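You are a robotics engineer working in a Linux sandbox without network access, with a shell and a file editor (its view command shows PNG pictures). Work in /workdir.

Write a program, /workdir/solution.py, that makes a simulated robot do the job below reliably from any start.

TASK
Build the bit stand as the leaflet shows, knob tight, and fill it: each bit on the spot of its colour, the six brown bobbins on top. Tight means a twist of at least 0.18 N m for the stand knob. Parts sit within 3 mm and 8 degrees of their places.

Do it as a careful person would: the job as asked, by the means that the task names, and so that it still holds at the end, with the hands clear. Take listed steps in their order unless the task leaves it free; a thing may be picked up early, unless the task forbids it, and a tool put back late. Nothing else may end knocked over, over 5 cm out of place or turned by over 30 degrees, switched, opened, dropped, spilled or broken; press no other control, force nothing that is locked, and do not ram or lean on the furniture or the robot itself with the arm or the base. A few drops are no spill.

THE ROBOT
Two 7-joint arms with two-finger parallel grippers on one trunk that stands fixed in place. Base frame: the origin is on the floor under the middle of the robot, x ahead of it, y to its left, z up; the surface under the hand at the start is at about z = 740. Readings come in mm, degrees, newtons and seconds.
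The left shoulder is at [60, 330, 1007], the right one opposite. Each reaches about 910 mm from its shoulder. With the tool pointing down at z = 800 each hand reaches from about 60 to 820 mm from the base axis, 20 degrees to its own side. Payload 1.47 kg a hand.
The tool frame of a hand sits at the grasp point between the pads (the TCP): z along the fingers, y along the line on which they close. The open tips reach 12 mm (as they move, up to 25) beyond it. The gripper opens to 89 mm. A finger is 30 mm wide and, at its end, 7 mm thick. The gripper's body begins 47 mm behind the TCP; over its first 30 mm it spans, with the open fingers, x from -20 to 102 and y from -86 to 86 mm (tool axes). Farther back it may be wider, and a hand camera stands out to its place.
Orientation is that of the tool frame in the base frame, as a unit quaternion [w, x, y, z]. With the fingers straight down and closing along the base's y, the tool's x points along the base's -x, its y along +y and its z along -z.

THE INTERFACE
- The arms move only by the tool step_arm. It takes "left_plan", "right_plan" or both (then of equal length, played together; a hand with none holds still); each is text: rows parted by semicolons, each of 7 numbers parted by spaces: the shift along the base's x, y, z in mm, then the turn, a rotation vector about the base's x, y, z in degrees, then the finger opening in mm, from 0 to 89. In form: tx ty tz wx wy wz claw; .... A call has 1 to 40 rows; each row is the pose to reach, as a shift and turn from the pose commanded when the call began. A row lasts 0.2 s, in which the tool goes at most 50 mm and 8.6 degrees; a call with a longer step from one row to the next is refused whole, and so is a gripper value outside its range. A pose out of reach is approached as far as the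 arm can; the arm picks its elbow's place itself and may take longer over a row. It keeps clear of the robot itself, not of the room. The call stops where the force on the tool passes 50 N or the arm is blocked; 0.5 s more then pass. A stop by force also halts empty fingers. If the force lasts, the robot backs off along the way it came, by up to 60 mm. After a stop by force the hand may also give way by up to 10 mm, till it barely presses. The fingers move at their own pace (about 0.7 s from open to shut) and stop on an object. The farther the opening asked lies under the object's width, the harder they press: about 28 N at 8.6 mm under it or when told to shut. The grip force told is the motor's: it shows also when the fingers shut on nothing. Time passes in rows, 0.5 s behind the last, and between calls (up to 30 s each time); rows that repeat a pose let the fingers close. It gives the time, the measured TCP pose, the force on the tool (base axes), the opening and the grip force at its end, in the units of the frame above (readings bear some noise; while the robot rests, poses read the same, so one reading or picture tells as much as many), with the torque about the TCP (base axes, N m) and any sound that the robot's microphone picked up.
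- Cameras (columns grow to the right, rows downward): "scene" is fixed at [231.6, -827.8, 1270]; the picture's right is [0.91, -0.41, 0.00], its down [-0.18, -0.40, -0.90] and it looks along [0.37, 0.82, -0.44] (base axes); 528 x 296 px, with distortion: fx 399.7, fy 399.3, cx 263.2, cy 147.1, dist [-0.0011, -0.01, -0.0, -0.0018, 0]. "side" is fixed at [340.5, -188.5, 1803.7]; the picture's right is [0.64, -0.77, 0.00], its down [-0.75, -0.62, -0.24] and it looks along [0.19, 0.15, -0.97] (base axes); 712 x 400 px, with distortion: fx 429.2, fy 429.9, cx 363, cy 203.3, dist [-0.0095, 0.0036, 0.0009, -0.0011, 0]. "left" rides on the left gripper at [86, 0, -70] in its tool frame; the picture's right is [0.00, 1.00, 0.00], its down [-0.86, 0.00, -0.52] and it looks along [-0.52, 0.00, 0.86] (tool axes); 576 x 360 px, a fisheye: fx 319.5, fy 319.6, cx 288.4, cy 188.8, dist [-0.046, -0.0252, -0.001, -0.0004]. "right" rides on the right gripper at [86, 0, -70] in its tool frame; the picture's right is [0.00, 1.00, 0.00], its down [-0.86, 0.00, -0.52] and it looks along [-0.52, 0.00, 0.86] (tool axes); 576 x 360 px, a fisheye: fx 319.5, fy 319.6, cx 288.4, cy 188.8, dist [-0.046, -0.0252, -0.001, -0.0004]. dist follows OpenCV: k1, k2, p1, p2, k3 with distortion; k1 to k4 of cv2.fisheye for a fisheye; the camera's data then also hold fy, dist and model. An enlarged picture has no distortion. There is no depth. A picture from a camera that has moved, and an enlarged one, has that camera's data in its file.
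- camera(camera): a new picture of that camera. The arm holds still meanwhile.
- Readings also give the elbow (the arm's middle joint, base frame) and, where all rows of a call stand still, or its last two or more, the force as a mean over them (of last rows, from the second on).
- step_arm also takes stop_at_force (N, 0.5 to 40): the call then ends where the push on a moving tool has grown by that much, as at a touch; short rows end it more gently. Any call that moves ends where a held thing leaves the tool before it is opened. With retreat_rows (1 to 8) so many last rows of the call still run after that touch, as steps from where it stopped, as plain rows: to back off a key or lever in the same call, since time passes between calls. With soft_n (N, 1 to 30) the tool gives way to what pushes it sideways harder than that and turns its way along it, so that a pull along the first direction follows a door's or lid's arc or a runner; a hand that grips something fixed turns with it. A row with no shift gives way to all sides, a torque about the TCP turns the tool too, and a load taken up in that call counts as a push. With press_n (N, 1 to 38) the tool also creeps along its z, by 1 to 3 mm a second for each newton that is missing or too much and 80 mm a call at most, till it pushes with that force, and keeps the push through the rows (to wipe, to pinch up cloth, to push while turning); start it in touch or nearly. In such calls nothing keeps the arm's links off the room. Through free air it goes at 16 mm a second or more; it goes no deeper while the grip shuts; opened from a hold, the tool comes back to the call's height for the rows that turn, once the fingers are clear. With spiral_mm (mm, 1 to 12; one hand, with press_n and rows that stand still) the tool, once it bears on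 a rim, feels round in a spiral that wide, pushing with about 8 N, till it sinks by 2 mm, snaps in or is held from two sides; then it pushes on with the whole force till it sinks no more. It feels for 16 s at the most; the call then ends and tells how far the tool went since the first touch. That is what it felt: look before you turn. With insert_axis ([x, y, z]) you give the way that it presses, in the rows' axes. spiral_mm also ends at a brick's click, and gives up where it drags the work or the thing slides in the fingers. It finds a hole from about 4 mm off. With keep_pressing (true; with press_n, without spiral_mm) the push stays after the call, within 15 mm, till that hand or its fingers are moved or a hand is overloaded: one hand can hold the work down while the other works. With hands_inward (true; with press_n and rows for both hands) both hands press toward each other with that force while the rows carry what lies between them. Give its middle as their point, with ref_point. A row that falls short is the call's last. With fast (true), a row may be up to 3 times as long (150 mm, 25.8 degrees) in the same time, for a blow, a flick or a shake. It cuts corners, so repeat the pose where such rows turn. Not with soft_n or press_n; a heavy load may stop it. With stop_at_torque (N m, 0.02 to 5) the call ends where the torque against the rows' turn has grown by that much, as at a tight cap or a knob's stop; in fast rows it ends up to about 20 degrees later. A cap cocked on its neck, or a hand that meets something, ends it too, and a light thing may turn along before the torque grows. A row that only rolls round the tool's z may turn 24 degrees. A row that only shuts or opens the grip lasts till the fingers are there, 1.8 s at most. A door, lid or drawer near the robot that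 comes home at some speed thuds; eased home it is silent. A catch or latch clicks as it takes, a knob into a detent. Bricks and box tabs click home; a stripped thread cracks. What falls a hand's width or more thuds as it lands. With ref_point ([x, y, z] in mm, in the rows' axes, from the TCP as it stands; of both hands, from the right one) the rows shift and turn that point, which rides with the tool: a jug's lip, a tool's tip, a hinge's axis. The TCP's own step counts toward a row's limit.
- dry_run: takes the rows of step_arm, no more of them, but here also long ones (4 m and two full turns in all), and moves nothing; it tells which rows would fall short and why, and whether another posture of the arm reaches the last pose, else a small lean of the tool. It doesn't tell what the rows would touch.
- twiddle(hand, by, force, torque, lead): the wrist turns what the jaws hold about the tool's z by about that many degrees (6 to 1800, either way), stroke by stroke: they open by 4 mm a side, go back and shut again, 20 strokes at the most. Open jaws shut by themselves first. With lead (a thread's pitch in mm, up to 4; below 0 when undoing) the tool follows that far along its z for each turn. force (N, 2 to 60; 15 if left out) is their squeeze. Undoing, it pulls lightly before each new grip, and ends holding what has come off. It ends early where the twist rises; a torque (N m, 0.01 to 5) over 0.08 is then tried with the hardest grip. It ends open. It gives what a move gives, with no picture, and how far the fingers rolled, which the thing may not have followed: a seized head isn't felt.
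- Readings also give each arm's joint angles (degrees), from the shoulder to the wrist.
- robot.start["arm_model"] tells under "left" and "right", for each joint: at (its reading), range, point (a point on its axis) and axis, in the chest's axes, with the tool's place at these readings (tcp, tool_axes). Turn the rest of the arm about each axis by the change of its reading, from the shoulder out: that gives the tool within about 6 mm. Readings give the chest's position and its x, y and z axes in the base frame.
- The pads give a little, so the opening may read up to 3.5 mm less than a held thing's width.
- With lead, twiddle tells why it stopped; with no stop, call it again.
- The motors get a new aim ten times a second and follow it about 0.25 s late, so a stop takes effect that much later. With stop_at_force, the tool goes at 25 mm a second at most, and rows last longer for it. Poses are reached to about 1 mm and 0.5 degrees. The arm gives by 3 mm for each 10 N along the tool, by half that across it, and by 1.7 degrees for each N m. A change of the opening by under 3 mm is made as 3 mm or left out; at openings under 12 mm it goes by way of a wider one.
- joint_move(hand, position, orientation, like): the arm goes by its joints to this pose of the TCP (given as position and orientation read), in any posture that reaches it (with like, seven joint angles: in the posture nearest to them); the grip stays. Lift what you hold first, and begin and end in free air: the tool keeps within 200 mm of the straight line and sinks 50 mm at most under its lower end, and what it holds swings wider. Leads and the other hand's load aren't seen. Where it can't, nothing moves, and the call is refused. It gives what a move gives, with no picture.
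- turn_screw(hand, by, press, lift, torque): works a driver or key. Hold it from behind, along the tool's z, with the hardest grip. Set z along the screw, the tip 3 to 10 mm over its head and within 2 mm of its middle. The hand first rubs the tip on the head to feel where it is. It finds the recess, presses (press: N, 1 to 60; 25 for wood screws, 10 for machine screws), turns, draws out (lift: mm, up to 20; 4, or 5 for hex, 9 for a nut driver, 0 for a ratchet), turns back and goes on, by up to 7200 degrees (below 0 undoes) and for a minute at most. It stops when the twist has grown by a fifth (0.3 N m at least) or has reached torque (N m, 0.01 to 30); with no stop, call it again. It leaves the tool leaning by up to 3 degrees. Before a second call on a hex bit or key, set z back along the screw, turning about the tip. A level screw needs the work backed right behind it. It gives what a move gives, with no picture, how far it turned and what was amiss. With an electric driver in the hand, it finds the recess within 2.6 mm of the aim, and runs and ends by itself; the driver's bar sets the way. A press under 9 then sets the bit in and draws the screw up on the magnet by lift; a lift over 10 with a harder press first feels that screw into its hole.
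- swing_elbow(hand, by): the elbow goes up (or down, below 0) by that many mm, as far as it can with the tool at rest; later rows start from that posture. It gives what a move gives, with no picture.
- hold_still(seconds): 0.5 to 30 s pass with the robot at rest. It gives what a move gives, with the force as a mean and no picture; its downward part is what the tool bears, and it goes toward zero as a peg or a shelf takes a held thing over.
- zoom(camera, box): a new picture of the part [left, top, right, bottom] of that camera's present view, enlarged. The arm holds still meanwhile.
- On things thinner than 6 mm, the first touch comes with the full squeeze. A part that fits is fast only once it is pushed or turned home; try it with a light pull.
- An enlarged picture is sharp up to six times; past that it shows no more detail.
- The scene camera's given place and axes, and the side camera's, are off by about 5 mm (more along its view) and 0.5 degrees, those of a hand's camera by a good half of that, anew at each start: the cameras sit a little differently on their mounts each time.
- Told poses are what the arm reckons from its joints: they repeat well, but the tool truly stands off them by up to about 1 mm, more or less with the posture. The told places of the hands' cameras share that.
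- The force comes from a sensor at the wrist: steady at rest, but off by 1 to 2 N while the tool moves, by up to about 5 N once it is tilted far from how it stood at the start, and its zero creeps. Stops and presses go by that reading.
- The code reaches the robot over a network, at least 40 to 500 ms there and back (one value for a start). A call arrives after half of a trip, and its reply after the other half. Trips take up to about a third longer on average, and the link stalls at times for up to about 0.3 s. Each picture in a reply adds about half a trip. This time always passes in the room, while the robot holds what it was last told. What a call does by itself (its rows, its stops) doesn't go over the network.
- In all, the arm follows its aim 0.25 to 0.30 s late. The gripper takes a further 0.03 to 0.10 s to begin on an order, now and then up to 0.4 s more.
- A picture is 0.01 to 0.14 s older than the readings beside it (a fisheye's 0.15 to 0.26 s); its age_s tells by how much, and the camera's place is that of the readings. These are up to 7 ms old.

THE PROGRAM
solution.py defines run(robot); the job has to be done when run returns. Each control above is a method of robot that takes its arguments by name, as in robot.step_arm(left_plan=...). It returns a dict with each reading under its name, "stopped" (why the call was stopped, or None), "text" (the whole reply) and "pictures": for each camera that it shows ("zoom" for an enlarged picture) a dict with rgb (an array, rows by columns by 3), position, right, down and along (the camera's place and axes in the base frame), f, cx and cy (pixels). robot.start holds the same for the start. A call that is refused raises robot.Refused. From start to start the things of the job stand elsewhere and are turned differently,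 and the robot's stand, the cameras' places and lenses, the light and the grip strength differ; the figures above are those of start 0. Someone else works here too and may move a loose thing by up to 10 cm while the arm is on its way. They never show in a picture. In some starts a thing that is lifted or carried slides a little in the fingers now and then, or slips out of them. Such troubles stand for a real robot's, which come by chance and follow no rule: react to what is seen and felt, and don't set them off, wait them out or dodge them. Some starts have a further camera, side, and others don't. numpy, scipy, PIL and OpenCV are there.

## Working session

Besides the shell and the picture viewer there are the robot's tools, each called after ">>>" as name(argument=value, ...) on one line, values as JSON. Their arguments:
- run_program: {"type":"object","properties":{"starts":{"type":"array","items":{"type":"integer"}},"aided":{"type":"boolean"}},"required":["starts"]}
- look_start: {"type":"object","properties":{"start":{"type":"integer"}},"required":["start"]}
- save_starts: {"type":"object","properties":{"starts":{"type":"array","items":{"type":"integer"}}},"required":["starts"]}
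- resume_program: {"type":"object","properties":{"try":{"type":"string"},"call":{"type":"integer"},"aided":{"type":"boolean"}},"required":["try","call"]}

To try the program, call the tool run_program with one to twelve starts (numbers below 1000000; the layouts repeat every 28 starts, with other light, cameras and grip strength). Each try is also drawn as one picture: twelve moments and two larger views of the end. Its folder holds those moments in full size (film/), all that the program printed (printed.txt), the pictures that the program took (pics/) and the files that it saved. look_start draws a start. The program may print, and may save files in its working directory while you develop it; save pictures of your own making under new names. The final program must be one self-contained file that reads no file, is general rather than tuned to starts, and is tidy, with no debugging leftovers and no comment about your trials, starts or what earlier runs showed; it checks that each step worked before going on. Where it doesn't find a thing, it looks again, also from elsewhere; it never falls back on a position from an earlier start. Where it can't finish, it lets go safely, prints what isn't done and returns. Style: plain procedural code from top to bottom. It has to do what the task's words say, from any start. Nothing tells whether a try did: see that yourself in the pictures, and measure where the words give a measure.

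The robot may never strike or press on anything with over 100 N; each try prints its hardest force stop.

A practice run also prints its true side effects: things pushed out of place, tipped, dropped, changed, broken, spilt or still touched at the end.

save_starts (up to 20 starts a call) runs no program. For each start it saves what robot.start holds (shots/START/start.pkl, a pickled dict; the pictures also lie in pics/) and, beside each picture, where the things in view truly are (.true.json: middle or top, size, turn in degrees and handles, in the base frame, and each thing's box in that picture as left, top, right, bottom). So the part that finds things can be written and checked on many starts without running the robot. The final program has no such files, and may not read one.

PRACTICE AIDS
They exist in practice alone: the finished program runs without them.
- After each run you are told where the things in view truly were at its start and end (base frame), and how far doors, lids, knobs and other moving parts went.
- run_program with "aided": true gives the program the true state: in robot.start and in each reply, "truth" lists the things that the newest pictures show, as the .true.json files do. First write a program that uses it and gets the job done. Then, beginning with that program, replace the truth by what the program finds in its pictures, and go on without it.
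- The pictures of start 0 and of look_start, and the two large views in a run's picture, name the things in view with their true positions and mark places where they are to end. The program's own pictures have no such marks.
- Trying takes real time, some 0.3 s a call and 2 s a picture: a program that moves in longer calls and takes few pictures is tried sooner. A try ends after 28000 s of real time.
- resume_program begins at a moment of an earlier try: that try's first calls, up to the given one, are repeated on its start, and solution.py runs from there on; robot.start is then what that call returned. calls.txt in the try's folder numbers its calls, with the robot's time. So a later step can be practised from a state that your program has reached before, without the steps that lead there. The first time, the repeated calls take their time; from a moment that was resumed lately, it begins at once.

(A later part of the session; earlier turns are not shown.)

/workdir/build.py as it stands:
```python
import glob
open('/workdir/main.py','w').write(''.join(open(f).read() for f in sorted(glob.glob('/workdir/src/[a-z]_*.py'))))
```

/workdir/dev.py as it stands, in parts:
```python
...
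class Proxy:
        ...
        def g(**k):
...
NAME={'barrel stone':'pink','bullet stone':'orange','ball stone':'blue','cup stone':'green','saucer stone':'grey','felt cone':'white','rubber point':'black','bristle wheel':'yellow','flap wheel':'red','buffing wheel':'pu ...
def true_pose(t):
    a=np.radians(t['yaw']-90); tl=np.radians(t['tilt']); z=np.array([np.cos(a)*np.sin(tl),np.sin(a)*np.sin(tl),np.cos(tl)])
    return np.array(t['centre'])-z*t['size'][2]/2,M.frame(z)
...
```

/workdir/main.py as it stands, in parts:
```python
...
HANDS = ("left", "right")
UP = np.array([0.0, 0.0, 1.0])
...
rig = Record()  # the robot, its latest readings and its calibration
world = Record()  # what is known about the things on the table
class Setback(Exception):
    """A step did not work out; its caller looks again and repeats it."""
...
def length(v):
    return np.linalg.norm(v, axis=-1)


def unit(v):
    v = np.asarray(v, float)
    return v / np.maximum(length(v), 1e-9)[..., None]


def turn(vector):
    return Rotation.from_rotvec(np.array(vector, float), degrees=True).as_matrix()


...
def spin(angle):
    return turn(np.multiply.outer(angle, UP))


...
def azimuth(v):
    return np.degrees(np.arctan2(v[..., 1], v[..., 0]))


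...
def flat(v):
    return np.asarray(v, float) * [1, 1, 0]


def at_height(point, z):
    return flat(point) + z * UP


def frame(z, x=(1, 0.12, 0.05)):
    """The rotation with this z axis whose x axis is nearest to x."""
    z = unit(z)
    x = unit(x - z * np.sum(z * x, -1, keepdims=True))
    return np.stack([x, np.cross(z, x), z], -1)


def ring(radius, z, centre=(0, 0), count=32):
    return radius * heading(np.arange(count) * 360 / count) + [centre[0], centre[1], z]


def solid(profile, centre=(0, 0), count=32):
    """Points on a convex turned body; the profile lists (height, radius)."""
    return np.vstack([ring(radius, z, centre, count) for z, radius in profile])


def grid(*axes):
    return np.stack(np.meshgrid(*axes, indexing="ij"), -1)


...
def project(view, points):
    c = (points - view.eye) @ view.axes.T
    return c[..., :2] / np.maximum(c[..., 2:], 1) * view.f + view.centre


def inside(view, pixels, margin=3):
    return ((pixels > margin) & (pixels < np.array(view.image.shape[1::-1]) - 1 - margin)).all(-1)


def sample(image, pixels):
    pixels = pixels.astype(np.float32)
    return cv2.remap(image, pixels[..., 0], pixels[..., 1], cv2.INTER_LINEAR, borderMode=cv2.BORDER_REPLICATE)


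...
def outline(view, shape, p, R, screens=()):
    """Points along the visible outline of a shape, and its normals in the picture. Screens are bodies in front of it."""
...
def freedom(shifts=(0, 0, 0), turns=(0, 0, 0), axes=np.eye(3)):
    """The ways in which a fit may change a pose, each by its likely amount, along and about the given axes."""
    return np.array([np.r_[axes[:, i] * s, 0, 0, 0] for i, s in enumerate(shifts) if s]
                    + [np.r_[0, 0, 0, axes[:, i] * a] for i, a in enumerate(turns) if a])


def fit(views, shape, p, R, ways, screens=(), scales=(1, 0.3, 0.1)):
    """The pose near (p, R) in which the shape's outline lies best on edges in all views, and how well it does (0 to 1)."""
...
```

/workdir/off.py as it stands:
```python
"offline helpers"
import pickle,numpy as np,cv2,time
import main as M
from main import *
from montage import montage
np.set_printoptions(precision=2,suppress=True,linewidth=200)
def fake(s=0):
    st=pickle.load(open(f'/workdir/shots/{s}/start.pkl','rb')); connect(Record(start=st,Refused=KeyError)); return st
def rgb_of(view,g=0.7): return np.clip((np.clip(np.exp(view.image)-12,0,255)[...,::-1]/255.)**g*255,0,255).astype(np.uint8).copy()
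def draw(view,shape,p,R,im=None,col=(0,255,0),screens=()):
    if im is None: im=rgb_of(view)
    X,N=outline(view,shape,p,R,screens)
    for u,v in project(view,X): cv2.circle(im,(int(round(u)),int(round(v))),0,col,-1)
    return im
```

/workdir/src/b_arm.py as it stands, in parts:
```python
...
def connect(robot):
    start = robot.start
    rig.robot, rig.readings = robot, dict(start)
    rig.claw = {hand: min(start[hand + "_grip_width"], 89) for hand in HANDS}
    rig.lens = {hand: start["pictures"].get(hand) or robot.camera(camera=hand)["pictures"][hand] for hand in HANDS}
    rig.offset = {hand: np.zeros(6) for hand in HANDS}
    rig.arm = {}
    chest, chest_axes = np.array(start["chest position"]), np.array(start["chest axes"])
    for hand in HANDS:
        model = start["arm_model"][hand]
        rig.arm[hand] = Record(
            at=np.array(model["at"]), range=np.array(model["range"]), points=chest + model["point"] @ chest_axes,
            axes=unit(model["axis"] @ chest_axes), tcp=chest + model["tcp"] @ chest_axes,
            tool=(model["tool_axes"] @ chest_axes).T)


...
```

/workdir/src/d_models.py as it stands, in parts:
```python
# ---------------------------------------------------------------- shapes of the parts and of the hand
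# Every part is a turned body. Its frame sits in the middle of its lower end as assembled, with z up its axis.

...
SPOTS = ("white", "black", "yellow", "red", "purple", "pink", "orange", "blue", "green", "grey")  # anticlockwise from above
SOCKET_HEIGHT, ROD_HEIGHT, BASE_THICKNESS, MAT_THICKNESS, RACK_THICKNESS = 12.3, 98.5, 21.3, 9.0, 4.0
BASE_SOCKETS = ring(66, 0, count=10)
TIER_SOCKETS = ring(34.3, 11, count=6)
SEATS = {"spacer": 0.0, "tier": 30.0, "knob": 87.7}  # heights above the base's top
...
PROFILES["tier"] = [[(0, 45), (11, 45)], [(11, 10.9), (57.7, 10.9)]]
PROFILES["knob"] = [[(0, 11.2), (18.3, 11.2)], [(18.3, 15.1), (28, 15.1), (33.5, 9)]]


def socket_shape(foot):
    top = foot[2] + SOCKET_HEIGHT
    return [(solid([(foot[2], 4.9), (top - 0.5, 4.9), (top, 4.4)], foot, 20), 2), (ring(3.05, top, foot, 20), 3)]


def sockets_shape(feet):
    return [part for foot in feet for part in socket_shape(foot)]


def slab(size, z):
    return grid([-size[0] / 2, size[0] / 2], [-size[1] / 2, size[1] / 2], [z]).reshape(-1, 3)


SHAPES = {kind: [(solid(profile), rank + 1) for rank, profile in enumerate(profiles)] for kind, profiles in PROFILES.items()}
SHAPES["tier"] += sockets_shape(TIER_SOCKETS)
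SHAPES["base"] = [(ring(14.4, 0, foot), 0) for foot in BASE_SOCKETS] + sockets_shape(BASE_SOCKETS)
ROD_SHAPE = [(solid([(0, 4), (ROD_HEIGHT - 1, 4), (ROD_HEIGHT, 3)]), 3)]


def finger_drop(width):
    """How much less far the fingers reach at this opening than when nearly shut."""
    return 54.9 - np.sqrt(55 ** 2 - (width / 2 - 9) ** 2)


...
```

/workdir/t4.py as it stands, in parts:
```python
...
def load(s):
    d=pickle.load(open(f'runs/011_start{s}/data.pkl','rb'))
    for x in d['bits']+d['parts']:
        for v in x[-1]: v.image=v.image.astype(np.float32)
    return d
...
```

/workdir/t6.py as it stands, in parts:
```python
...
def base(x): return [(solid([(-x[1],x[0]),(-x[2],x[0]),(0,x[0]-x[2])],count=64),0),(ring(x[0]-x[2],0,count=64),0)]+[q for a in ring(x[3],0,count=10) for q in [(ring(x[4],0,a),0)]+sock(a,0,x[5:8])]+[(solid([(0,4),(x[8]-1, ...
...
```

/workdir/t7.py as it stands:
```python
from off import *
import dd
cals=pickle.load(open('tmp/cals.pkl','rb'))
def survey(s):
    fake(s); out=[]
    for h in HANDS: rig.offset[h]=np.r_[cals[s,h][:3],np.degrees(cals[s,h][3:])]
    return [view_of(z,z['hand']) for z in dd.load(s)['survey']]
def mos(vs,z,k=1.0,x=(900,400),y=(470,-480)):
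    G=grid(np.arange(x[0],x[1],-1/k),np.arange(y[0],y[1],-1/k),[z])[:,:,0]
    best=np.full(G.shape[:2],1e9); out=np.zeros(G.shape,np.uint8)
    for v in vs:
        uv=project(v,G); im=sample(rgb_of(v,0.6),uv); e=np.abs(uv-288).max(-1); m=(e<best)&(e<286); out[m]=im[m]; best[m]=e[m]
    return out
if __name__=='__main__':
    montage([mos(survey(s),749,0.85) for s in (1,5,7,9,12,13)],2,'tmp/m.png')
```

```bash
cd /workdir && python - <<'EOF'
f='src/d_models.py'; s=open(f).read()
a=s.index('SHAPES = {kind'); b=s.index('def finger_drop')
s=s[:a]+'''SHAPES = {kind: [(solid(profile), rank + 1) for rank, profile in enumerate(profiles)] for kind, profiles in PROFILES.items()}
SHAPES["tier"] += sockets_shape(TIER_SOCKETS - WAIST["tier"] * UP)
BASE_SHAPE = [(ring(14.4, 0, foot), 0) for foot in BASE_SOCKETS] + sockets_shape(BASE_SOCKETS)
ROD_SHAPE = [(solid([(0, 4), (ROD_HEIGHT - 1, 4), (ROD_HEIGHT, 3)]), 3)]
MAT_SIZE, LEAFLET_SIZE, LEAFLET_LEAN = (310, 761), (297, 420), 20
RACKS = [((88, 204), grid([-26.8, 26.8], np.arange(-2, 3) * 42.3, [0]).reshape(-1, 3)),  # size, posts
         ((82, 115), grid([-24.7, 24.7], np.arange(-1, 2) * 42.4, [0]).reshape(-1, 3))]


'''+s[b:]
s=s.replace('''PROFILES["knob"] = [[(0, 11.2), (18.3, 11.2)], [(18.3, 15.1), (28, 15.1), (33.5, 9)]]
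''','''PROFILES["knob"] = [[(0, 11.2), (18.3, 11.2)], [(18.3, 15.1), (28, 15.1), (33.5, 9)]]
WAIST = {"grey": 35.5, "green": 40.5, "blue": 36.1, "orange": 34, "pink": 36.3, "purple": 36.5, "red": 36.5, "yellow": 37,
         "black": 34.7, "white": 32.5, "brown": 35.5, "spacer": 15, "tier": 46, "knob": 23}  # height at which a part is gripped
PROFILES = {kind: [np.array(profile) - [WAIST[kind], 0] for profile in profiles] for kind, profiles in PROFILES.items()}
TINTS = {"grey": (-0.18, 0.25), "green": (-0.6, -0.12), "blue": (-0.51, 0.62), "orange": (0.36, -0.37), "pink": (0.26, 0.33),
         "purple": (0.17, 0.76), "red": (0.7, 0.1), "yellow": (0.01, -0.79), "black": (-0.17, 0.26), "white": (-0.15, 0.19),
         "brown": (0.22, -0.09), "spacer": (0.08, 0.1), "knob": (0.08, 0.1)}  # log red and blue over green, against the base's wood
''')
s=s.replace("# Every part is a turned body. Its frame sits in the middle of its lower end as assembled, with z up its axis.","# Every part is a turned body. Its frame sits on its axis at its waist, with z upward as assembled.")
open(f,'w').write(s)
f='src/b_arm.py'; s=open(f).read()
s=s.replace('''    rig.offset = {hand: np.zeros(6) for hand in HANDS}
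''','''    rig.offset = {hand: np.zeros(6) for hand in HANDS}
    rig.wood = {hand: np.array([0.14, -0.25]) for hand in HANDS}
''')
open(f,'w').write(s)
EOF
cat > src/e_scene.py <<'EOF'


# ---------------------------------------------------------------- finding the mat, the racks, the leaflet and the base

CELL = 1.5  # of the map of the table
MAP = grid(310 + CELL * np.arange(400), -600 + CELL * np.arange(800), [0])[:, :, 0]
OVERHEAD = Record(eye=1e4 * UP, axes=np.diag([1.0, -1, -1]), f=1e4, centre=np.array([500, 500]), image=np.empty((1000, 1000, 0)))


def chroma(colour):
    return colour[..., [0, 2]] - colour[..., [1]]


def tint(view, colour):
    return chroma(colour) - rig.wood[view.hand]


def colours_at(views, points):
    """The tints seen at these points, from all views that show them."""
    return np.vstack([tint(view, sample(view.image, project(view, points[None])))[0, inside(view, project(view, points))]
                      for view in views])


def edge_field(image, blur):
    """Per pixel, the direction across the edge there as a complex number of twice its angle, of size 0 to 1."""
    slope = (cv2.Sobel(image, -1, 1, 0) + 1j * cv2.Sobel(image, -1, 0, 1)) / 8
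    field = np.sum(slope ** 2, -1) / (np.sum(np.abs(slope) ** 2, -1) + 0.025 ** 2)
    return cv2.GaussianBlur(np.dstack([field.real, field.imag]).astype(np.float32), (0, 0), blur)


def table_map(views, z, measure):
    """The mean over the views of a measure of their pictures, laid flat on the map at this height."""
    total, count = 0, 1e-6
    for view in views:
        pixels = project(view, MAP + z * UP)
        shown = inside(view, pixels, 8)[..., None]
        total, count = total + shown * measure(view, sample(cv2.blur(view.image, (3, 3)), pixels)), count + shown
    return total / count


def match_flat(views, shape, z, angles, allowed=True):
    """The place and turn at which the shape, seen from above at this height, lies best on edges."""
    field = np.fft.fft2(table_map(views, z, lambda view, image: edge_field(image, 1.2)) @ [1, 1j])
    points, normals = outline(OVERHEAD, shape, np.zeros(3), np.eye(3))
    across = normals @ [1j, -1]
    best = (-1, None, None)
    for angle in angles:
        cells = np.rint(points @ spin(angle).T / CELL).astype(int)
        pattern = np.zeros(field.shape, np.complex64)
        np.add.at(pattern, (cells[:, 0], cells[:, 1]), (across * np.exp(-1j * np.radians(angle))) ** 2 / len(points))
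        score = np.fft.ifft2(field * np.fft.fft2(pattern).conj()).real * allowed
        if score.max() > best[0]:
            best = (score.max(), MAP[np.unravel_index(score.argmax(), score.shape)] + z * UP, spin(angle))
    return best[1:]


def showing(views, points):
    return [view for view in views if inside(view, project(view, np.atleast_2d(points))).any()]


def find_base(views, z):
    p, R = match_flat(views, BASE_SHAPE[:10], z, range(0, 36, 2))
    views = showing(views, p + BASE_SOCKETS)
    p, R, score = fit(views, BASE_SHAPE, p, R, freedom((2, 2, 3), (0, 0, 1.5)))
    seen = [colours_at(views, p + R @ foot + ring(11, 0)) for foot in BASE_SOCKETS]
    if score < 0.35 or min(map(len, seen)) == 0:
        raise Setback("the base is not in sight")
    seen = np.array([np.median(tints, 0) for tints in seen])
    first = np.argmin([length(np.roll(seen, -k, 0) - [TINTS[colour] for colour in SPOTS]).sum() for k in range(10)])
    world.base = Record(p=p, R=R @ spin(36 * first))


def find_slab(views, size, posts, z, angles):
    shape = [(slab(size, 0), 0)]
    p, R = match_flat(views, shape, z, angles)
    p, R, _ = fit(views, shape + sockets_shape(posts), p, R, freedom((1.5, 1.5, 0), (0, 0, angles[1] - angles[0])))
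    return Record(p=p, R=R, size=size, posts=posts)


def find_leaflet(views):
    """The leaflet's foot is where the table beyond the mat turns paper white."""
    paper = table_map(views, world.table, lambda view, image: 1.0 * (tint(view, image) @ [-1, 1] > 0.17)[..., None])[..., 0] > 0.5
    beyond = (MAP - world.mat.p) @ world.mat.R[:, 0] > MAT_SIZE[0] / 2 + 4
    patch = cv2.morphologyEx((paper & beyond).astype(np.uint8), cv2.MORPH_OPEN, np.ones((5, 5)))
    _, labels, sizes, _ = cv2.connectedComponentsWithStats(patch)
    world.leaflet = None
    if len(sizes) > 1:
        patch = labels == 1 + np.argmax(sizes[1:, cv2.CC_STAT_AREA])
        columns = np.flatnonzero(patch.any(0))
        foot = MAP[patch.argmax(0)[columns], columns]
        foot = foot[foot[:, 0] < np.median(foot[:, 0]) + 15]
        along = np.median((foot[len(foot) // 2:] - foot[:(len(foot) + 1) // 2]), 0)
        p, R = at_height(np.median(foot, 0), world.table), spin(azimuth(along) - 90) @ turn([0, LEAFLET_LEAN - 90, 0])
        p, R, _ = fit(views, [(slab(LEAFLET_SIZE, 0) + [LEAFLET_SIZE[0] / 2, 0, 0], 0)], p, R, freedom((2, 6, 0), (0, 0, 0.5)))
        world.leaflet = Record(p=p, R=R)


def find_furnishings(views):
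    mat_top = world.base.p[2] - BASE_THICKNESS
    world.table = mat_top - MAT_THICKNESS
    world.mat = find_slab(views, MAT_SIZE, np.empty((0, 3)), mat_top, np.arange(-10, 10.1, 0.5))
    near = azimuth(world.mat.R[:, 0]) + np.arange(-12, 12.1, 1.5)
    world.racks = [find_slab(views, size, posts, mat_top + RACK_THICKNESS, near) for size, posts in RACKS]
    find_leaflet(views)


def ground(points):
    """The height of the table, mat, rack or base under each point."""
    height = np.full(np.shape(points)[:-1], world.table)
    for top in [world.mat] + world.racks:
        height = np.where((np.abs((points - top.p) @ top.R[:, :2]) < np.array(top.size) / 2).all(-1), top.p[2], height)
    return np.where(length(flat(points - world.base.p)) < 90, world.base.p[2], height)


def behind_leaflet(points):
    if world.leaflet is None:
        return np.zeros(np.shape(points)[:-1], bool)
    local = (flat(points) - flat(world.leaflet.p)) @ world.leaflet.R
    return (local[..., 0] > 5) & (np.abs(local[..., 1]) < LEAFLET_SIZE[1] / 2 + 40)


# ---------------------------------------------------------------- finding the loose parts

AXES = np.vstack([UP * np.cos(np.radians(tilt)) + ring(np.sin(np.radians(tilt)), 0, count=count) for tilt, count in
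                  ((0, 1), (12, 12), (30, 24), (50, 60), (68, 90), (80, 90), (90, 90), (102, 90), (118, 90), (135, 60), (155, 24), (180, 1))])


def depth_below(kind, axis):
    """How far the part reaches below its waist when its axis points this way."""
    z, radius = np.vstack(PROFILES[kind]).T
    rise = np.asarray(axis)[..., 2:]
    return np.max(radius * np.sqrt(np.maximum(1 - rise ** 2, 0)) - z * rise, -1)


def girth(kind):
    return 2 * PROFILES[kind][-1][:, 1].max()


def along_ray(view, pixel, z):
    ray = np.append((pixel - view.centre) / view.f, 1) @ view.axes
    return view.eye + np.multiply.outer((z - view.eye[2]) / ray[2], ray)


def blobs(view):
    """Pixels at which the picture has the colour and size of a part, with the kinds that it could be."""
    scale = length(along_ray(view, view.centre, world.table + 15) - view.eye) / view.f
    small = cv2.resize(view.image, None, fx=scale, fy=scale, interpolation=cv2.INTER_AREA)
    tints, light = tint(view, small), small.mean(2)
    standout = cv2.GaussianBlur(light, (0, 0), 2.5) - cv2.GaussianBlur(light, (0, 0), 7)
    for kind, wanted in TINTS.items():
        likeness = np.exp(-0.5 * (length(tints - wanted) / (0.08 + 0.1 * length(np.subtract(wanted, TINTS["grey"])))) ** 2)
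        if kind in ("grey", "white", "black"):
            likeness = likeness * {"grey": 25 * np.abs(standout), "white": 6 * standout, "black": -3 * standout}[kind]
        elif kind in SEATS:
            likeness = likeness * (light < np.percentile(light, 60))
        likeness = cv2.GaussianBlur(likeness, (0, 0), 6 if kind in SEATS else 2.5)
        rows, columns = np.nonzero((likeness == cv2.dilate(likeness, np.ones((11, 11)))) & (likeness > 0.4))
        for pixel in (np.c_[columns, rows] + 0.5) / scale - 0.5:
            yield kind, pixel


def best_axis(view, field, kind, pixel):
    """Tries all the ways in which a part at this pixel could rest; gives the one whose silhouette lies best on edges."""
    floor = ground(along_ray(view, pixel, world.table + 15))
    waists = along_ray(view, pixel, floor + depth_below(kind, AXES))
    axes = frame(AXES, view.eye - waists)
    points, tangents = [], []
    for profile in PROFILES[kind]:
        heights = np.linspace(profile[0, 0] + 1, profile[-1, 0] - 1, 8)
        for side in (-1, 1):
            flank = [np.c_[0 * heights, side * np.interp(heights + k, *profile.T), heights + k] for k in (0, 0.1)]
            points, tangents = points + [flank[0]], tangents + [flank[1] - flank[0]]
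    for z, radius in PROFILES[kind][-1][[0, -1]]:
        rim = ring(radius, z, count=int(radius) + 2)
        points, tangents = points + [rim], tangents + [np.cross(UP, unit(flat(rim))) * 0.1]
    places = waists[:, None] + np.vstack(points) @ axes.transpose(0, 2, 1)
    pixels = project(view, places)
    way = unit(project(view, places + np.vstack(tangents) @ axes.transpose(0, 2, 1)) - pixels) @ [1, 1j]
    score = -np.mean(((sample(field, pixels) @ [1, 1j]) * way.conj() ** 2).real * inside(view, pixels), 1)
    return score.max(), waists[score.argmax()], AXES[score.argmax()]


def refit(views, part, shift, tilt, screens=()):
    """The part's pose from these views, near the given one; it is least sure along the first view's line of sight."""
    sight = frame(part.p - views[0].eye)
    ways = np.vstack([freedom(shift, axes=sight), freedom(turns=(tilt, tilt, tilt * (part.kind == "tier")), axes=part.R)])
    p, R, score = fit(views, SHAPES[part.kind], part.p, part.R, ways, screens)
    return Record(kind=part.kind, p=p, R=R, score=score)


def detect(views):
    """All bits, spacers and knobs that these views show."""
    guesses = []
    for view in views:
        field = edge_field(view.image, 0.8 * view.f / (view.eye[2] - world.table))
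        for kind, pixel in blobs(view):
            if inside(view, pixel, 12) and not behind_leaflet(along_ray(view, pixel, world.table)):
                score, p, axis = best_axis(view, field, kind, pixel)
                guesses.append((Record(kind=kind, p=p, R=frame(axis), score=score), view))
    found = []
    for guess, view in sorted(guesses, key=lambda entry: -entry[0].score):
        if guess.score < 0.15:
            break
        if not any(length(part.p - guess.p) < 8 and part.score > 0.6 for part in found):
            seeing = [view] + [v for v in showing(views, guess.p) if v is not view and v.hand == view.hand]
            found.append(refit(seeing, guess, (1.5, 1.5, 4 * (len(seeing) > 1)), 6))
    parts = []
    for part in sorted(found, key=lambda part: -part.score):
        if part.score > 0.3 and all(length(part.p - kept.p) > 0.4 * (girth(part.kind) + girth(kept.kind)) for kept in parts):
            parts.append(part)
    return parts
EOF
python build.py; cat > t9.py <<'EOF'
from t7 import *
import dev,sys
def setup(s):
    vs=survey(s); t=time.time(); find_base(vs,770); t1=time.time(); find_furnishings(vs)
    T=dd.load(s)['truth']; b=[t for t in T if 'base' in t['name']][0]
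    print(s,'base',world.base.p-b['centre'],azimuth(world.base.R[:,0])-b['yaw']-90,'mat',world.mat.p,[r.p[:2]-world.mat.p[:2] for r in world.racks],'leaf',world.leaflet.p,'%.1f'%azimuth(world.leaflet.R[:,1]),'%.1f %.1f s'%(t1-t,time.time()-t1))
    return vs,T
if __name__=='__main__':
  for s in [int(a) for a in sys.argv[1:]] or dd.STARTS:
    vs,T=setup(s); t=time.time(); P=detect(vs); print('  %.1f s'%(time.time()-t)); used=set(); o='  '
    for t in T:
        if t['name'] in dev.NAME: k=dev.NAME[t['name']]; tip,R=dev.true_pose(t); g=tip+R[:,2]*WAIST[k]
        elif 'spacer' in t['name']: k='spacer'; g=np.array(t['centre']); R=dev.true_pose(t)[1]
        else: continue
        m=[(length(p.p-g),i) for i,p in enumerate(P) if p.kind==k and length(flat(p.p-g))<12]
        if m: d,i=min(m); used.add(i); o+=f'{k} {P[i].score:.2f}/{d:.0f}/{np.degrees(length(P[i].R[:,2]-R[:,2])):.0f} '
        else: o+=f'MISS {k} {g.round()} '
    print(o); print('   extra',[(p.kind,round(p.score,2),p.p.round().astype(int).tolist(),round(float(p.R[2,2]),1)) for i,p in enumerate(P) if i not in used and p.score>0.4],len(P))
EOF
python t9.py 0 3
```

```text
0 base [  0.4   -0.38 -39.62] 0.3037834292450441 mat [614.93 -41.13 748.08] [array([ -1.37, 221.45]), array([  60.9 , -182.34])] leaf [801.5   -5.86 739.08] 88.9 0.7 2.4 s
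  8.5 s
  pink 0.88/2/1 orange 0.68/2/20 blue 0.78/2/1 MISS green [715. -39. 759.] grey 0.71/1/3 white 0.82/3/27 black 0.65/8/47 yellow 0.78/3/2 red 0.83/2/1 purple 0.80/1/0 spacer 0.72/2/5 brown 0.79/2/4 brown 0.66/25/102 brown 0.67/29/83 
   extra [('brown', 0.77, [711, -407, 755], 0.1), ('brown', 0.77, [746, -243, 756], -0.2), ('brown', 0.75, [641, -171, 759], -0.0), ('yellow', 0.68, [554, -61, 802], 0.8), ('pink', 0.65, [546, -39, 780], -0.9), ('black', 0.63, [536, -291, 783], 0.9), ('pink', 0.61, [539, -31, 795], 0.7), ('grey', 0.61, [712, -38, 759], 0.2), ('spacer', 0.6, [766, -342, 766], 1.0), ('blue', 0.6, [583, -101, 805], 1.0), ('grey', 0.59, [475, -355, 783], 1.0), ('orange', 0.58, [554, -67, 783], -0.9), ('black', 0.57, [617, 52, 756], -0.2), ('grey', 0.55, [382, 14, 748], -0.8), ('black', 0.55, [668, 15, 804], 1.0), ('black', 0.55, [443, 478, 770], 0.8), ('white', 0.55, [478, -296, 780], 1.0), ('white', 0.54, [480, -386, 780], 1.0), ('black', 0.54, [522, -47, 762], 0.4), ('black', 0.54, [738, 292, 782], 1.0), ('black', 0.54, [602, 55, 771], 0.7), ('grey', 0.53, [624, 7, 779], -0.9), ('grey', 0.53, [474, -341, 771], 0.7), ('black', 0.53, [647, 47, 756], 0.2), ('black', 0.52, [522, -31, 755], 0.2), ('black', 0.52, [521, -37, 771], 0.7), ('black', 0.52, [521, -63, 755], -0.3), ('black', 0.52, [577, 282, 761], -0.9), ('grey', 0.52, [473, -363, 758], -0.8), ('black', 0.51, [389, 20, 762], 0.7), ('black', 0.51, [631, 15, 792], 0.7), ('black', 0.51, [526, -14, 755], 0.2), ('orange', 0.51, [550, -80, 799], 0.9), ('grey', 0.5, [664, -4, 777], -0.9), ('black', 0.5, [639, 53, 770], 0.6), ('black', 0.5, [716, -24, 761], -0.9), ('white', 0.5, [474, -324, 755], 0.0), ('black', 0.49, [582, -181, 771], 0.7), ('white', 0.49, [798, -27, 768], 0.8), ('white', 0.49, [806, 24, 751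], -0.7), ('grey', 0.49, [591, -102, 776], -0.8), ('white', 0.48, [800, 19, 768], 0.9), ('white', 0.48, [573, 88, 771], -0.9), ('white', 0.48, [612, 336, 752], -0.2), ('white', 0.48, [800, -163, 761], 0.6), ('white', 0.48, [801, -117, 761], 0.7), ('red', 0.47, [677, 456, 771], 0.9), ('black', 0.47, [551, 31, 755], 0.2), ('white', 0.47, [572, 277, 774], 0.6), ('grey', 0.47, [573, 335, 759], -0.4), ('black', 0.47, [742, 195, 749], -0.7), ('black', 0.47, [667, -16, 803], 1.0), ('white', 0.47, [803, -29, 751], 0.4), ('black', 0.47, [565, 99, 756], -0.2), ('grey', 0.46, [586, 51, 761], 0.1), ('white', 0.46, [806, 154, 761], 0.6), ('yellow', 0.45, [619, 31, 802], 0.6), ('grey', 0.45, [698, -176, 759], -0.9), ('white', 0.45, [472, -344, 756], -0.2), ('white', 0.45, [594, 278, 768], 0.7), ('grey', 0.45, [667, 334, 761], 0.2), ('white', 0.44, [609, 88, 756], 0.2), ('yellow', 0.44, [608, 276, 781], 0.9), ('black', 0.44, [430, -492, 752], -0.8), ('grey', 0.44, [813, 196, 749], -0.2), ('brown', 0.43, [566, -74, 777], -0.6), ('black', 0.43, [680, -13, 803], 1.0), ('grey', 0.43, [458, -288, 753], 0.4), ('spacer', 0.43, [783, 132, 759], -0.9), ('spacer', 0.43, [783, 97, 759], -0.9), ('white', 0.43, [638, 279, 775], 0.9), ('spacer', 0.43, [784, 160, 759], 0.9), ('white', 0.43, [805, 52, 746], -0.2), ('red', 0.43, [686, 446, 754], 0.4), ('grey', 0.42, [464, -154, 760], 0.2), ('grey', 0.42, [704, -2, 759], -0.3), ('white', 0.42, [802, 103, 760], 0.7), ('grey', 0.42, [634, -254, 751], -0.1), ('grey', 0.42, [648, 335, 756], -0.2), ('grey', 0.42, [704, -404, 779], 0.9), ('grey', 0.42, [469, -263, 769], 0.6), ('grey', 0.41, [694, 334, 762], 0.4), ('black', 0.41, [728, 145, 778], 0.9), ('black', 0.41, [515, -296, 782], 1.0), ('grey', 0.41, [619, 333, 773], 0.6), ('grey', 0.41, [509, 335, 760],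 0.2), ('white', 0.41, [686, -24, 783], 0.3), ('black', 0.41, [678, -12, 784], 0.4), ('yellow', 0.41, [644, 43, 801], 0.9), ('black', 0.41, [677, 5, 783], -1.0), ('grey', 0.41, [686, -289, 746], -0.9), ('white', 0.41, [568, 294, 777], 0.9), ('grey', 0.4, [494, 333, 772], 0.7), ('grey', 0.4, [661, 266, 758], 0.4)] 208
3 base [  1.05  -0.31 -40.01] -0.1259211778985616 mat [621.04 -40.46 747.69] [array([ -0.17, 221.09]), array([  60.27, -182.23])] leaf [790.74 -40.34 738.69] 89.8 0.8 2.5 s
  10.2 s
  pink 0.66/2/1 orange 0.80/3/29 blue 0.81/2/2 green 0.65/3/15 grey 0.37/11/48 white 0.50/6/47 black 0.46/27/71 yellow 0.40/26/81 red 0.82/1/1 MISS purple [ 595. -171.  760.] spacer 0.63/5/38 brown 0.76/2/4 brown 0.68/3/10 brown 0.79/1/2 
   extra [('brown', 0.82, [765, -94, 755], 0.2), ('brown', 0.79, [620, -298, 753], 0.0), ('brown', 0.7, [582, -236, 752], 0.0), ('knob', 0.64, [754, -374, 773], 0.9), ('grey', 0.63, [578, 276, 763], -0.2), ('grey', 0.62, [442, -113, 774], 1.0), ('grey', 0.61, [745, 324, 759], -0.0), ('black', 0.6, [609, 51, 761], -0.5), ('black', 0.58, [630, 14, 792], 0.6), ('orange', 0.58, [557, -62, 792], 0.8), ('black', 0.57, [624, 52, 758], 0.3), ('grey', 0.57, [478, -353, 758], -0.7), ('white', 0.56, [795, -46, 752], 0.4), ('purple', 0.55, [595, -200, 758], -0.0), ('white', 0.54, [705, 333, 760], -0.6), ('grey', 0.54, [573, 146, 760], -0.2), ('green', 0.54, [653, -103, 809], 1.0), ('grey', 0.54, [480, -328, 778], 0.9), ('black', 0.53, [537, 0, 762], 0.4), ('pink', 0.53, [543, -25, 803], 0.9), ('black', 0.53, [527, -38, 760], -0.9), ('black', 0.53, [672, 9, 782], -1.0), ('black', 0.52, [389, 15, 763], 0.8), ('black', 0.52, [629, 292, 774], 0.6), ('white', 0.51, [479, -324, 755], 0.0), ('white', 0.51, [484, -386, 779], 1.0), ('black', 0.51, [530, -15, 771], 0.7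), ('black', 0.5, [524, -44, 778], 0.9), ('black', 0.5, [528, -22, 757], -0.5), ('white', 0.5, [789, -63, 767], 0.9), ('grey', 0.5, [383, 13, 748], -0.9), ('grey', 0.5, [648, -483, 772], 0.9), ('black', 0.5, [532, -14, 757], -0.5), ('white', 0.5, [792, -199, 760], 0.6), ('grey', 0.49, [600, 117, 755], -0.9), ('black', 0.49, [533, -74, 771], 0.7), ('black', 0.49, [440, 479, 763], 0.7), ('black', 0.49, [578, 47, 768], 0.7), ('grey', 0.49, [773, 163, 759], 0.1), ('white', 0.48, [795, -66, 752], 0.4), ('black', 0.48, [553, 29, 755], 0.2), ('grey', 0.48, [725, 338, 759], -0.4), ('white', 0.48, [792, -152, 751], 0.3), ('orange', 0.48, [556, -81, 799], 0.8), ('white', 0.48, [791, -10, 761], 0.6), ('grey', 0.47, [668, -483, 751], -0.2), ('grey', 0.47, [577, 152, 787], 1.0), ('grey', 0.47, [667, 176, 752], -0.0), ('grey', 0.47, [666, 264, 751], -0.0), ('black', 0.47, [595, 290, 760], -0.7), ('brown', 0.46, [475, -130, 782], 1.0), ('grey', 0.46, [490, -293, 760], 0.4), ('white', 0.46, [793, -17, 747], -0.5), ('grey', 0.45, [582, -189, 772], 0.5), ('grey', 0.45, [627, 335, 761], 0.3), ('black', 0.45, [528, -54, 757], -0.6), ('blue', 0.45, [585, -105, 793], 0.7), ('grey', 0.45, [639, -277, 752], 0.1), ('black', 0.45, [685, -14, 803], 1.0), ('grey', 0.44, [711, -168, 783], 0.8), ('spacer', 0.44, [451, -54, 754], -0.0), ('red', 0.44, [590, 22, 779], -0.2), ('grey', 0.43, [435, 484, 748], -0.9), ('grey', 0.43, [471, -166, 758], -0.7), ('white', 0.43, [790, 71, 760], 0.7), ('black', 0.43, [666, 284, 749], 0.1), ('white', 0.43, [793, 34, 747], -0.5), ('grey', 0.42, [474, -310, 762], 0.5), ('red', 0.42, [677, 486, 748], -0.0), ('grey', 0.42, [613, 85, 764], 0.1), ('grey', 0.42, [632, 286, 762], 0.3), ('black', 0.42, [668, 264, 769], 0.7), ('red', 0.42, [685, 445, 753], 0.4), ('grey', 0.41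, [563, -114, 762], 0.4), ('grey', 0.41, [684, -288, 750], 0.2), ('blue', 0.41, [658, -497, 744], 0.4), ('grey', 0.41, [478, -389, 758], -0.6), ('white', 0.41, [690, -26, 782], 0.4), ('grey', 0.41, [699, -174, 762], -0.9), ('black', 0.41, [679, 289, 761], -0.9), ('grey', 0.41, [549, 335, 759], 0.1), ('grey', 0.41, [767, -201, 761], 0.1), ('brown', 0.41, [572, -69, 778], -0.7), ('grey', 0.41, [606, 299, 781], 0.9), ('grey', 0.41, [588, 223, 753], -0.9), ('grey', 0.41, [653, -174, 757], -0.9), ('white', 0.41, [797, 164, 760], 0.6), ('red', 0.4, [677, 470, 763], 0.7), ('black', 0.4, [570, 43, 758], -0.5), ('grey', 0.4, [472, -271, 755], -0.1)] 209
```

```bash
cd /workdir; ls; ls src runs | head -80; cat build.py; cat src/a_head.py src/b_arm.py
```

```text
__pycache__
build.py
dd.py
dev.py
eng.py
exp1.py
kin.py
lib0.py
main.py
montage.py
off.py
pics
runs
shots
solution.py
src
start0
t1.py
t2.py
t3.py
t4.py
t5.py
t6.py
t7.py
t8.py
t9.py
t_base.py
t_kin.py
t_prof.py
t_surv.py
tmp
runs:
002_start0
003_start0
004_start0
005_start0
005_start1
005_start2
006_start0
007_start0
007_start1
007_start12
007_start13
007_start3
007_start5
007_start7
007_start9
008_start0
009_start0
009_start2
010_start0
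010_start2
011_start0
011_start2
011_start4
011_start6

src:
a_head.py
b_arm.py
c_eye.py
d_models.py
e_scene.py
import glob
open('/workdir/main.py','w').write(''.join(open(f).read() for f in sorted(glob.glob('/workdir/src/[a-z]_*.py'))))
"""Builds the bit stand and fills it. Lengths are in mm, angles in degrees, poses are (position, rotation matrix)."""
from types import SimpleNamespace as Record

import cv2
import numpy as np
from scipy.optimize import least_squares
from scipy.spatial.transform import Rotation

cv2.setNumThreads(1)

HANDS = ("left", "right")
UP = np.array([0.0, 0.0, 1.0])
TABLE = 740.0
CRUISE = 975.0  # height of the TCP for long moves

rig = Record()  # the robot, its latest readings and its calibration
world = Record()  # what is known about the things on the table


class Setback(Exception):
    """A step did not work out; its caller looks again and repeats it."""


# ---------------------------------------------------------------- geometry

def length(v):
    return np.linalg.norm(v, axis=-1)


def unit(v):
    v = np.asarray(v, float)
    return v / np.maximum(length(v), 1e-9)[..., None]


def turn(vector):
    return Rotation.from_rotvec(np.array(vector, float), degrees=True).as_matrix()


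def turn_between(old, new):
    return Rotation.from_matrix(new @ np.swapaxes(old, -1, -2)).as_rotvec(degrees=True)


def spin(angle):
    return turn(np.multiply.outer(angle, UP))


def heading(angle):
    return spin(angle)[..., 0]


def azimuth(v):
    return np.degrees(np.arctan2(v[..., 1], v[..., 0]))


def wrap(angle, period=360.0):
    return (angle + period / 2) % period - period / 2


def flat(v):
    return np.asarray(v, float) * [1, 1, 0]


def at_height(point, z):
    return flat(point) + z * UP


def frame(z, x=(1, 0.12, 0.05)):
    """The rotation with this z axis whose x axis is nearest to x."""
    z = unit(z)
    x = unit(x - z * np.sum(z * x, -1, keepdims=True))
    return np.stack([x, np.cross(z, x), z], -1)


def ring(radius, z, centre=(0, 0), count=32):
    return radius * heading(np.arange(count) * 360 / count) + [centre[0], centre[1], z]


def solid(profile, centre=(0, 0), count=32):
    """Points on a convex turned body; the profile lists (height, radius)."""
    return np.vstack([ring(radius, z, centre, count) for z, radius in profile])


def grid(*axes):
    return np.stack(np.meshgrid(*axes, indexing="ij"), -1)


# ---------------------------------------------------------------- arms

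def connect(robot):
    start = robot.start
    rig.robot, rig.readings = robot, dict(start)
    rig.claw = {hand: min(start[hand + "_grip_width"], 89) for hand in HANDS}
    rig.lens = {hand: start["pictures"].get(hand) or robot.camera(camera=hand)["pictures"][hand] for hand in HANDS}
    rig.offset = {hand: np.zeros(6) for hand in HANDS}
    rig.wood = {hand: np.array([0.14, -0.25]) for hand in HANDS}
    rig.arm = {}
    chest, chest_axes = np.array(start["chest position"]), np.array(start["chest axes"])
    for hand in HANDS:
        model = start["arm_model"][hand]
        rig.arm[hand] = Record(
            at=np.array(model["at"]), range=np.array(model["range"]), points=chest + model["point"] @ chest_axes,
            axes=unit(model["axis"] @ chest_axes), tcp=chest + model["tcp"] @ chest_axes,
            tool=(model["tool_axes"] @ chest_axes).T)


def shoulder(hand):
    return rig.arm[hand].points[0]


def other(hand):
    return "left" if hand == "right" else "right"


def pose(hand):
    w, x, y, z = rig.readings[hand + "_orientation"]
    return np.array(rig.readings[hand + "_position"], float), Rotation.from_quat([x, y, z, w]).as_matrix()


def opening(hand):
    return rig.readings[hand + "_grip_width"]


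def forward(hand, joints):
    """For rows of joint angles: the tool's poses, and a point and an axis for every joint."""
    arm = rig.arm[hand]
    turns = turn(((joints - arm.at)[..., None] * arm.axes).reshape(-1, 3)).reshape(-1, 7, 3, 3)
    R, shift = np.tile(np.eye(3), (len(joints), 1, 1)), 0
    points, axes = [], []
    for i in range(7):
        points.append(R @ arm.points[i] + shift)
        axes.append(R @ arm.axes[i])
        R = R @ turns[:, i]
        shift = points[i] - R @ arm.points[i]
    return R @ arm.tcp + shift, R @ arm.tool, np.stack(points, 1), np.stack(axes, 1)


def postures(hand, p, R):
    """Elbow-up joint angles for rows of tool poses, and how many degrees each leaves to spare (below 0: out of reach)."""
    arm = rig.arm[hand]
    p, R = np.reshape(p, (-1, 3)), np.reshape(R, (-1, 3, 3))
    joints = np.tile([0.0, 15, 0, 100, 0, 55, 0], (len(p), 1))
    joints[:, 0] = arm.axes[0, 2] * azimuth(p - 247 * R[:, :, 2] - shoulder(hand))
    stiffness = np.array([0, 0, 0.3, 0, 0.1, 0])
    for i in range(32):
        tcp, tool, points, axes = forward(hand, joints)
        miss = np.hstack([(p - tcp) / 300, np.cross(tool[:, :, 2], R[:, :, 2])])
        swing = np.cross(tool[:, None, :, 2], np.cross(axes, tool[:, None, :, 2]))
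        J = np.concatenate([np.cross(axes, tcp[:, None] - points) / 300, swing], 2)[:, :6]
        JJ = J @ J.transpose(0, 2, 1)
        pull = -np.radians(joints[:, :6]) * stiffness * (i < 24)
        wish = J @ miss[..., None] + 1e-3 * pull[..., None]
        change = np.degrees(np.linalg.solve(JJ + 1e-3 * np.eye(6), wish)[..., 0])
        joints[:, :6] += change * np.minimum(1, 20 / (np.abs(change).max(1, keepdims=True) + 1e-9))
    tcp, tool, _, axes = forward(hand, joints)
    joints[:, 6] = np.sum(turn_between(tool, R) * axes[:, 6], 1)
    spare = np.minimum(joints - arm.range[:, 0], arm.range[:, 1] - joints).min(1)
    spare = np.minimum(spare, joints[:, 3] - 30)
    missed = (length(p - tcp) > 1) | (np.sum(tool[:, :, 2] * R[:, :, 2], 1) < 0.9999)
    return joints, np.where(missed, -99, spare)


def command(name, **arguments):
    try:
        reply = getattr(rig.robot, name)(**arguments)
    except rig.robot.Refused as refusal:
        raise Setback(f"{name} was refused: {refusal}")
    rig.readings.update(reply)
    return reply


def play(hand, rows, **options):
    """Plays rows of (shift, turn) at the present opening; tells why the call stopped, if it did."""
    plan = "; ".join(" ".join(f"{v:.3f}" for v in [*row, rig.claw[hand]]) for row in rows)
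    return command("step_arm", **{hand + "_plan": plan}, **options)["stopped"]


def glide(hand, p, R=None, stride=40.0, rest=0, **options):
    """Moves the tool along a straight line, then lets it rest for so many rows."""
    p0, R0 = pose(hand)
    whole = np.r_[p - p0, np.zeros(3) if R is None else turn_between(R0, R)]
    count = int(np.clip(np.ceil(max(length(whole[:3]) / stride, length(whole[3:]) / 8)), 1, 40 - rest))
    return play(hand, [whole * min(k / count, 1) for k in range(1, count + rest + 1)], **options)


def nudge(hand, shift, **options):
    return glide(hand, pose(hand)[0] + shift, **options)


def set_claw(hand, width):
    rig.claw[hand] = float(np.clip(width, 0, 89))
    play(hand, np.zeros((3, 6)))


def joint_move(hand, p, R):
    x, y, z, w = Rotation.from_matrix(R).as_quat()
    reply = command("joint_move", hand=hand, position=[float(v) for v in p], orientation=[float(v) for v in (w, x, y, z)],
                    like=[float(v) for v in postures(hand, p, R)[0][0]])
    if reply["stopped"]:
        raise Setback(f"the {hand} arm was stopped on its way")
```

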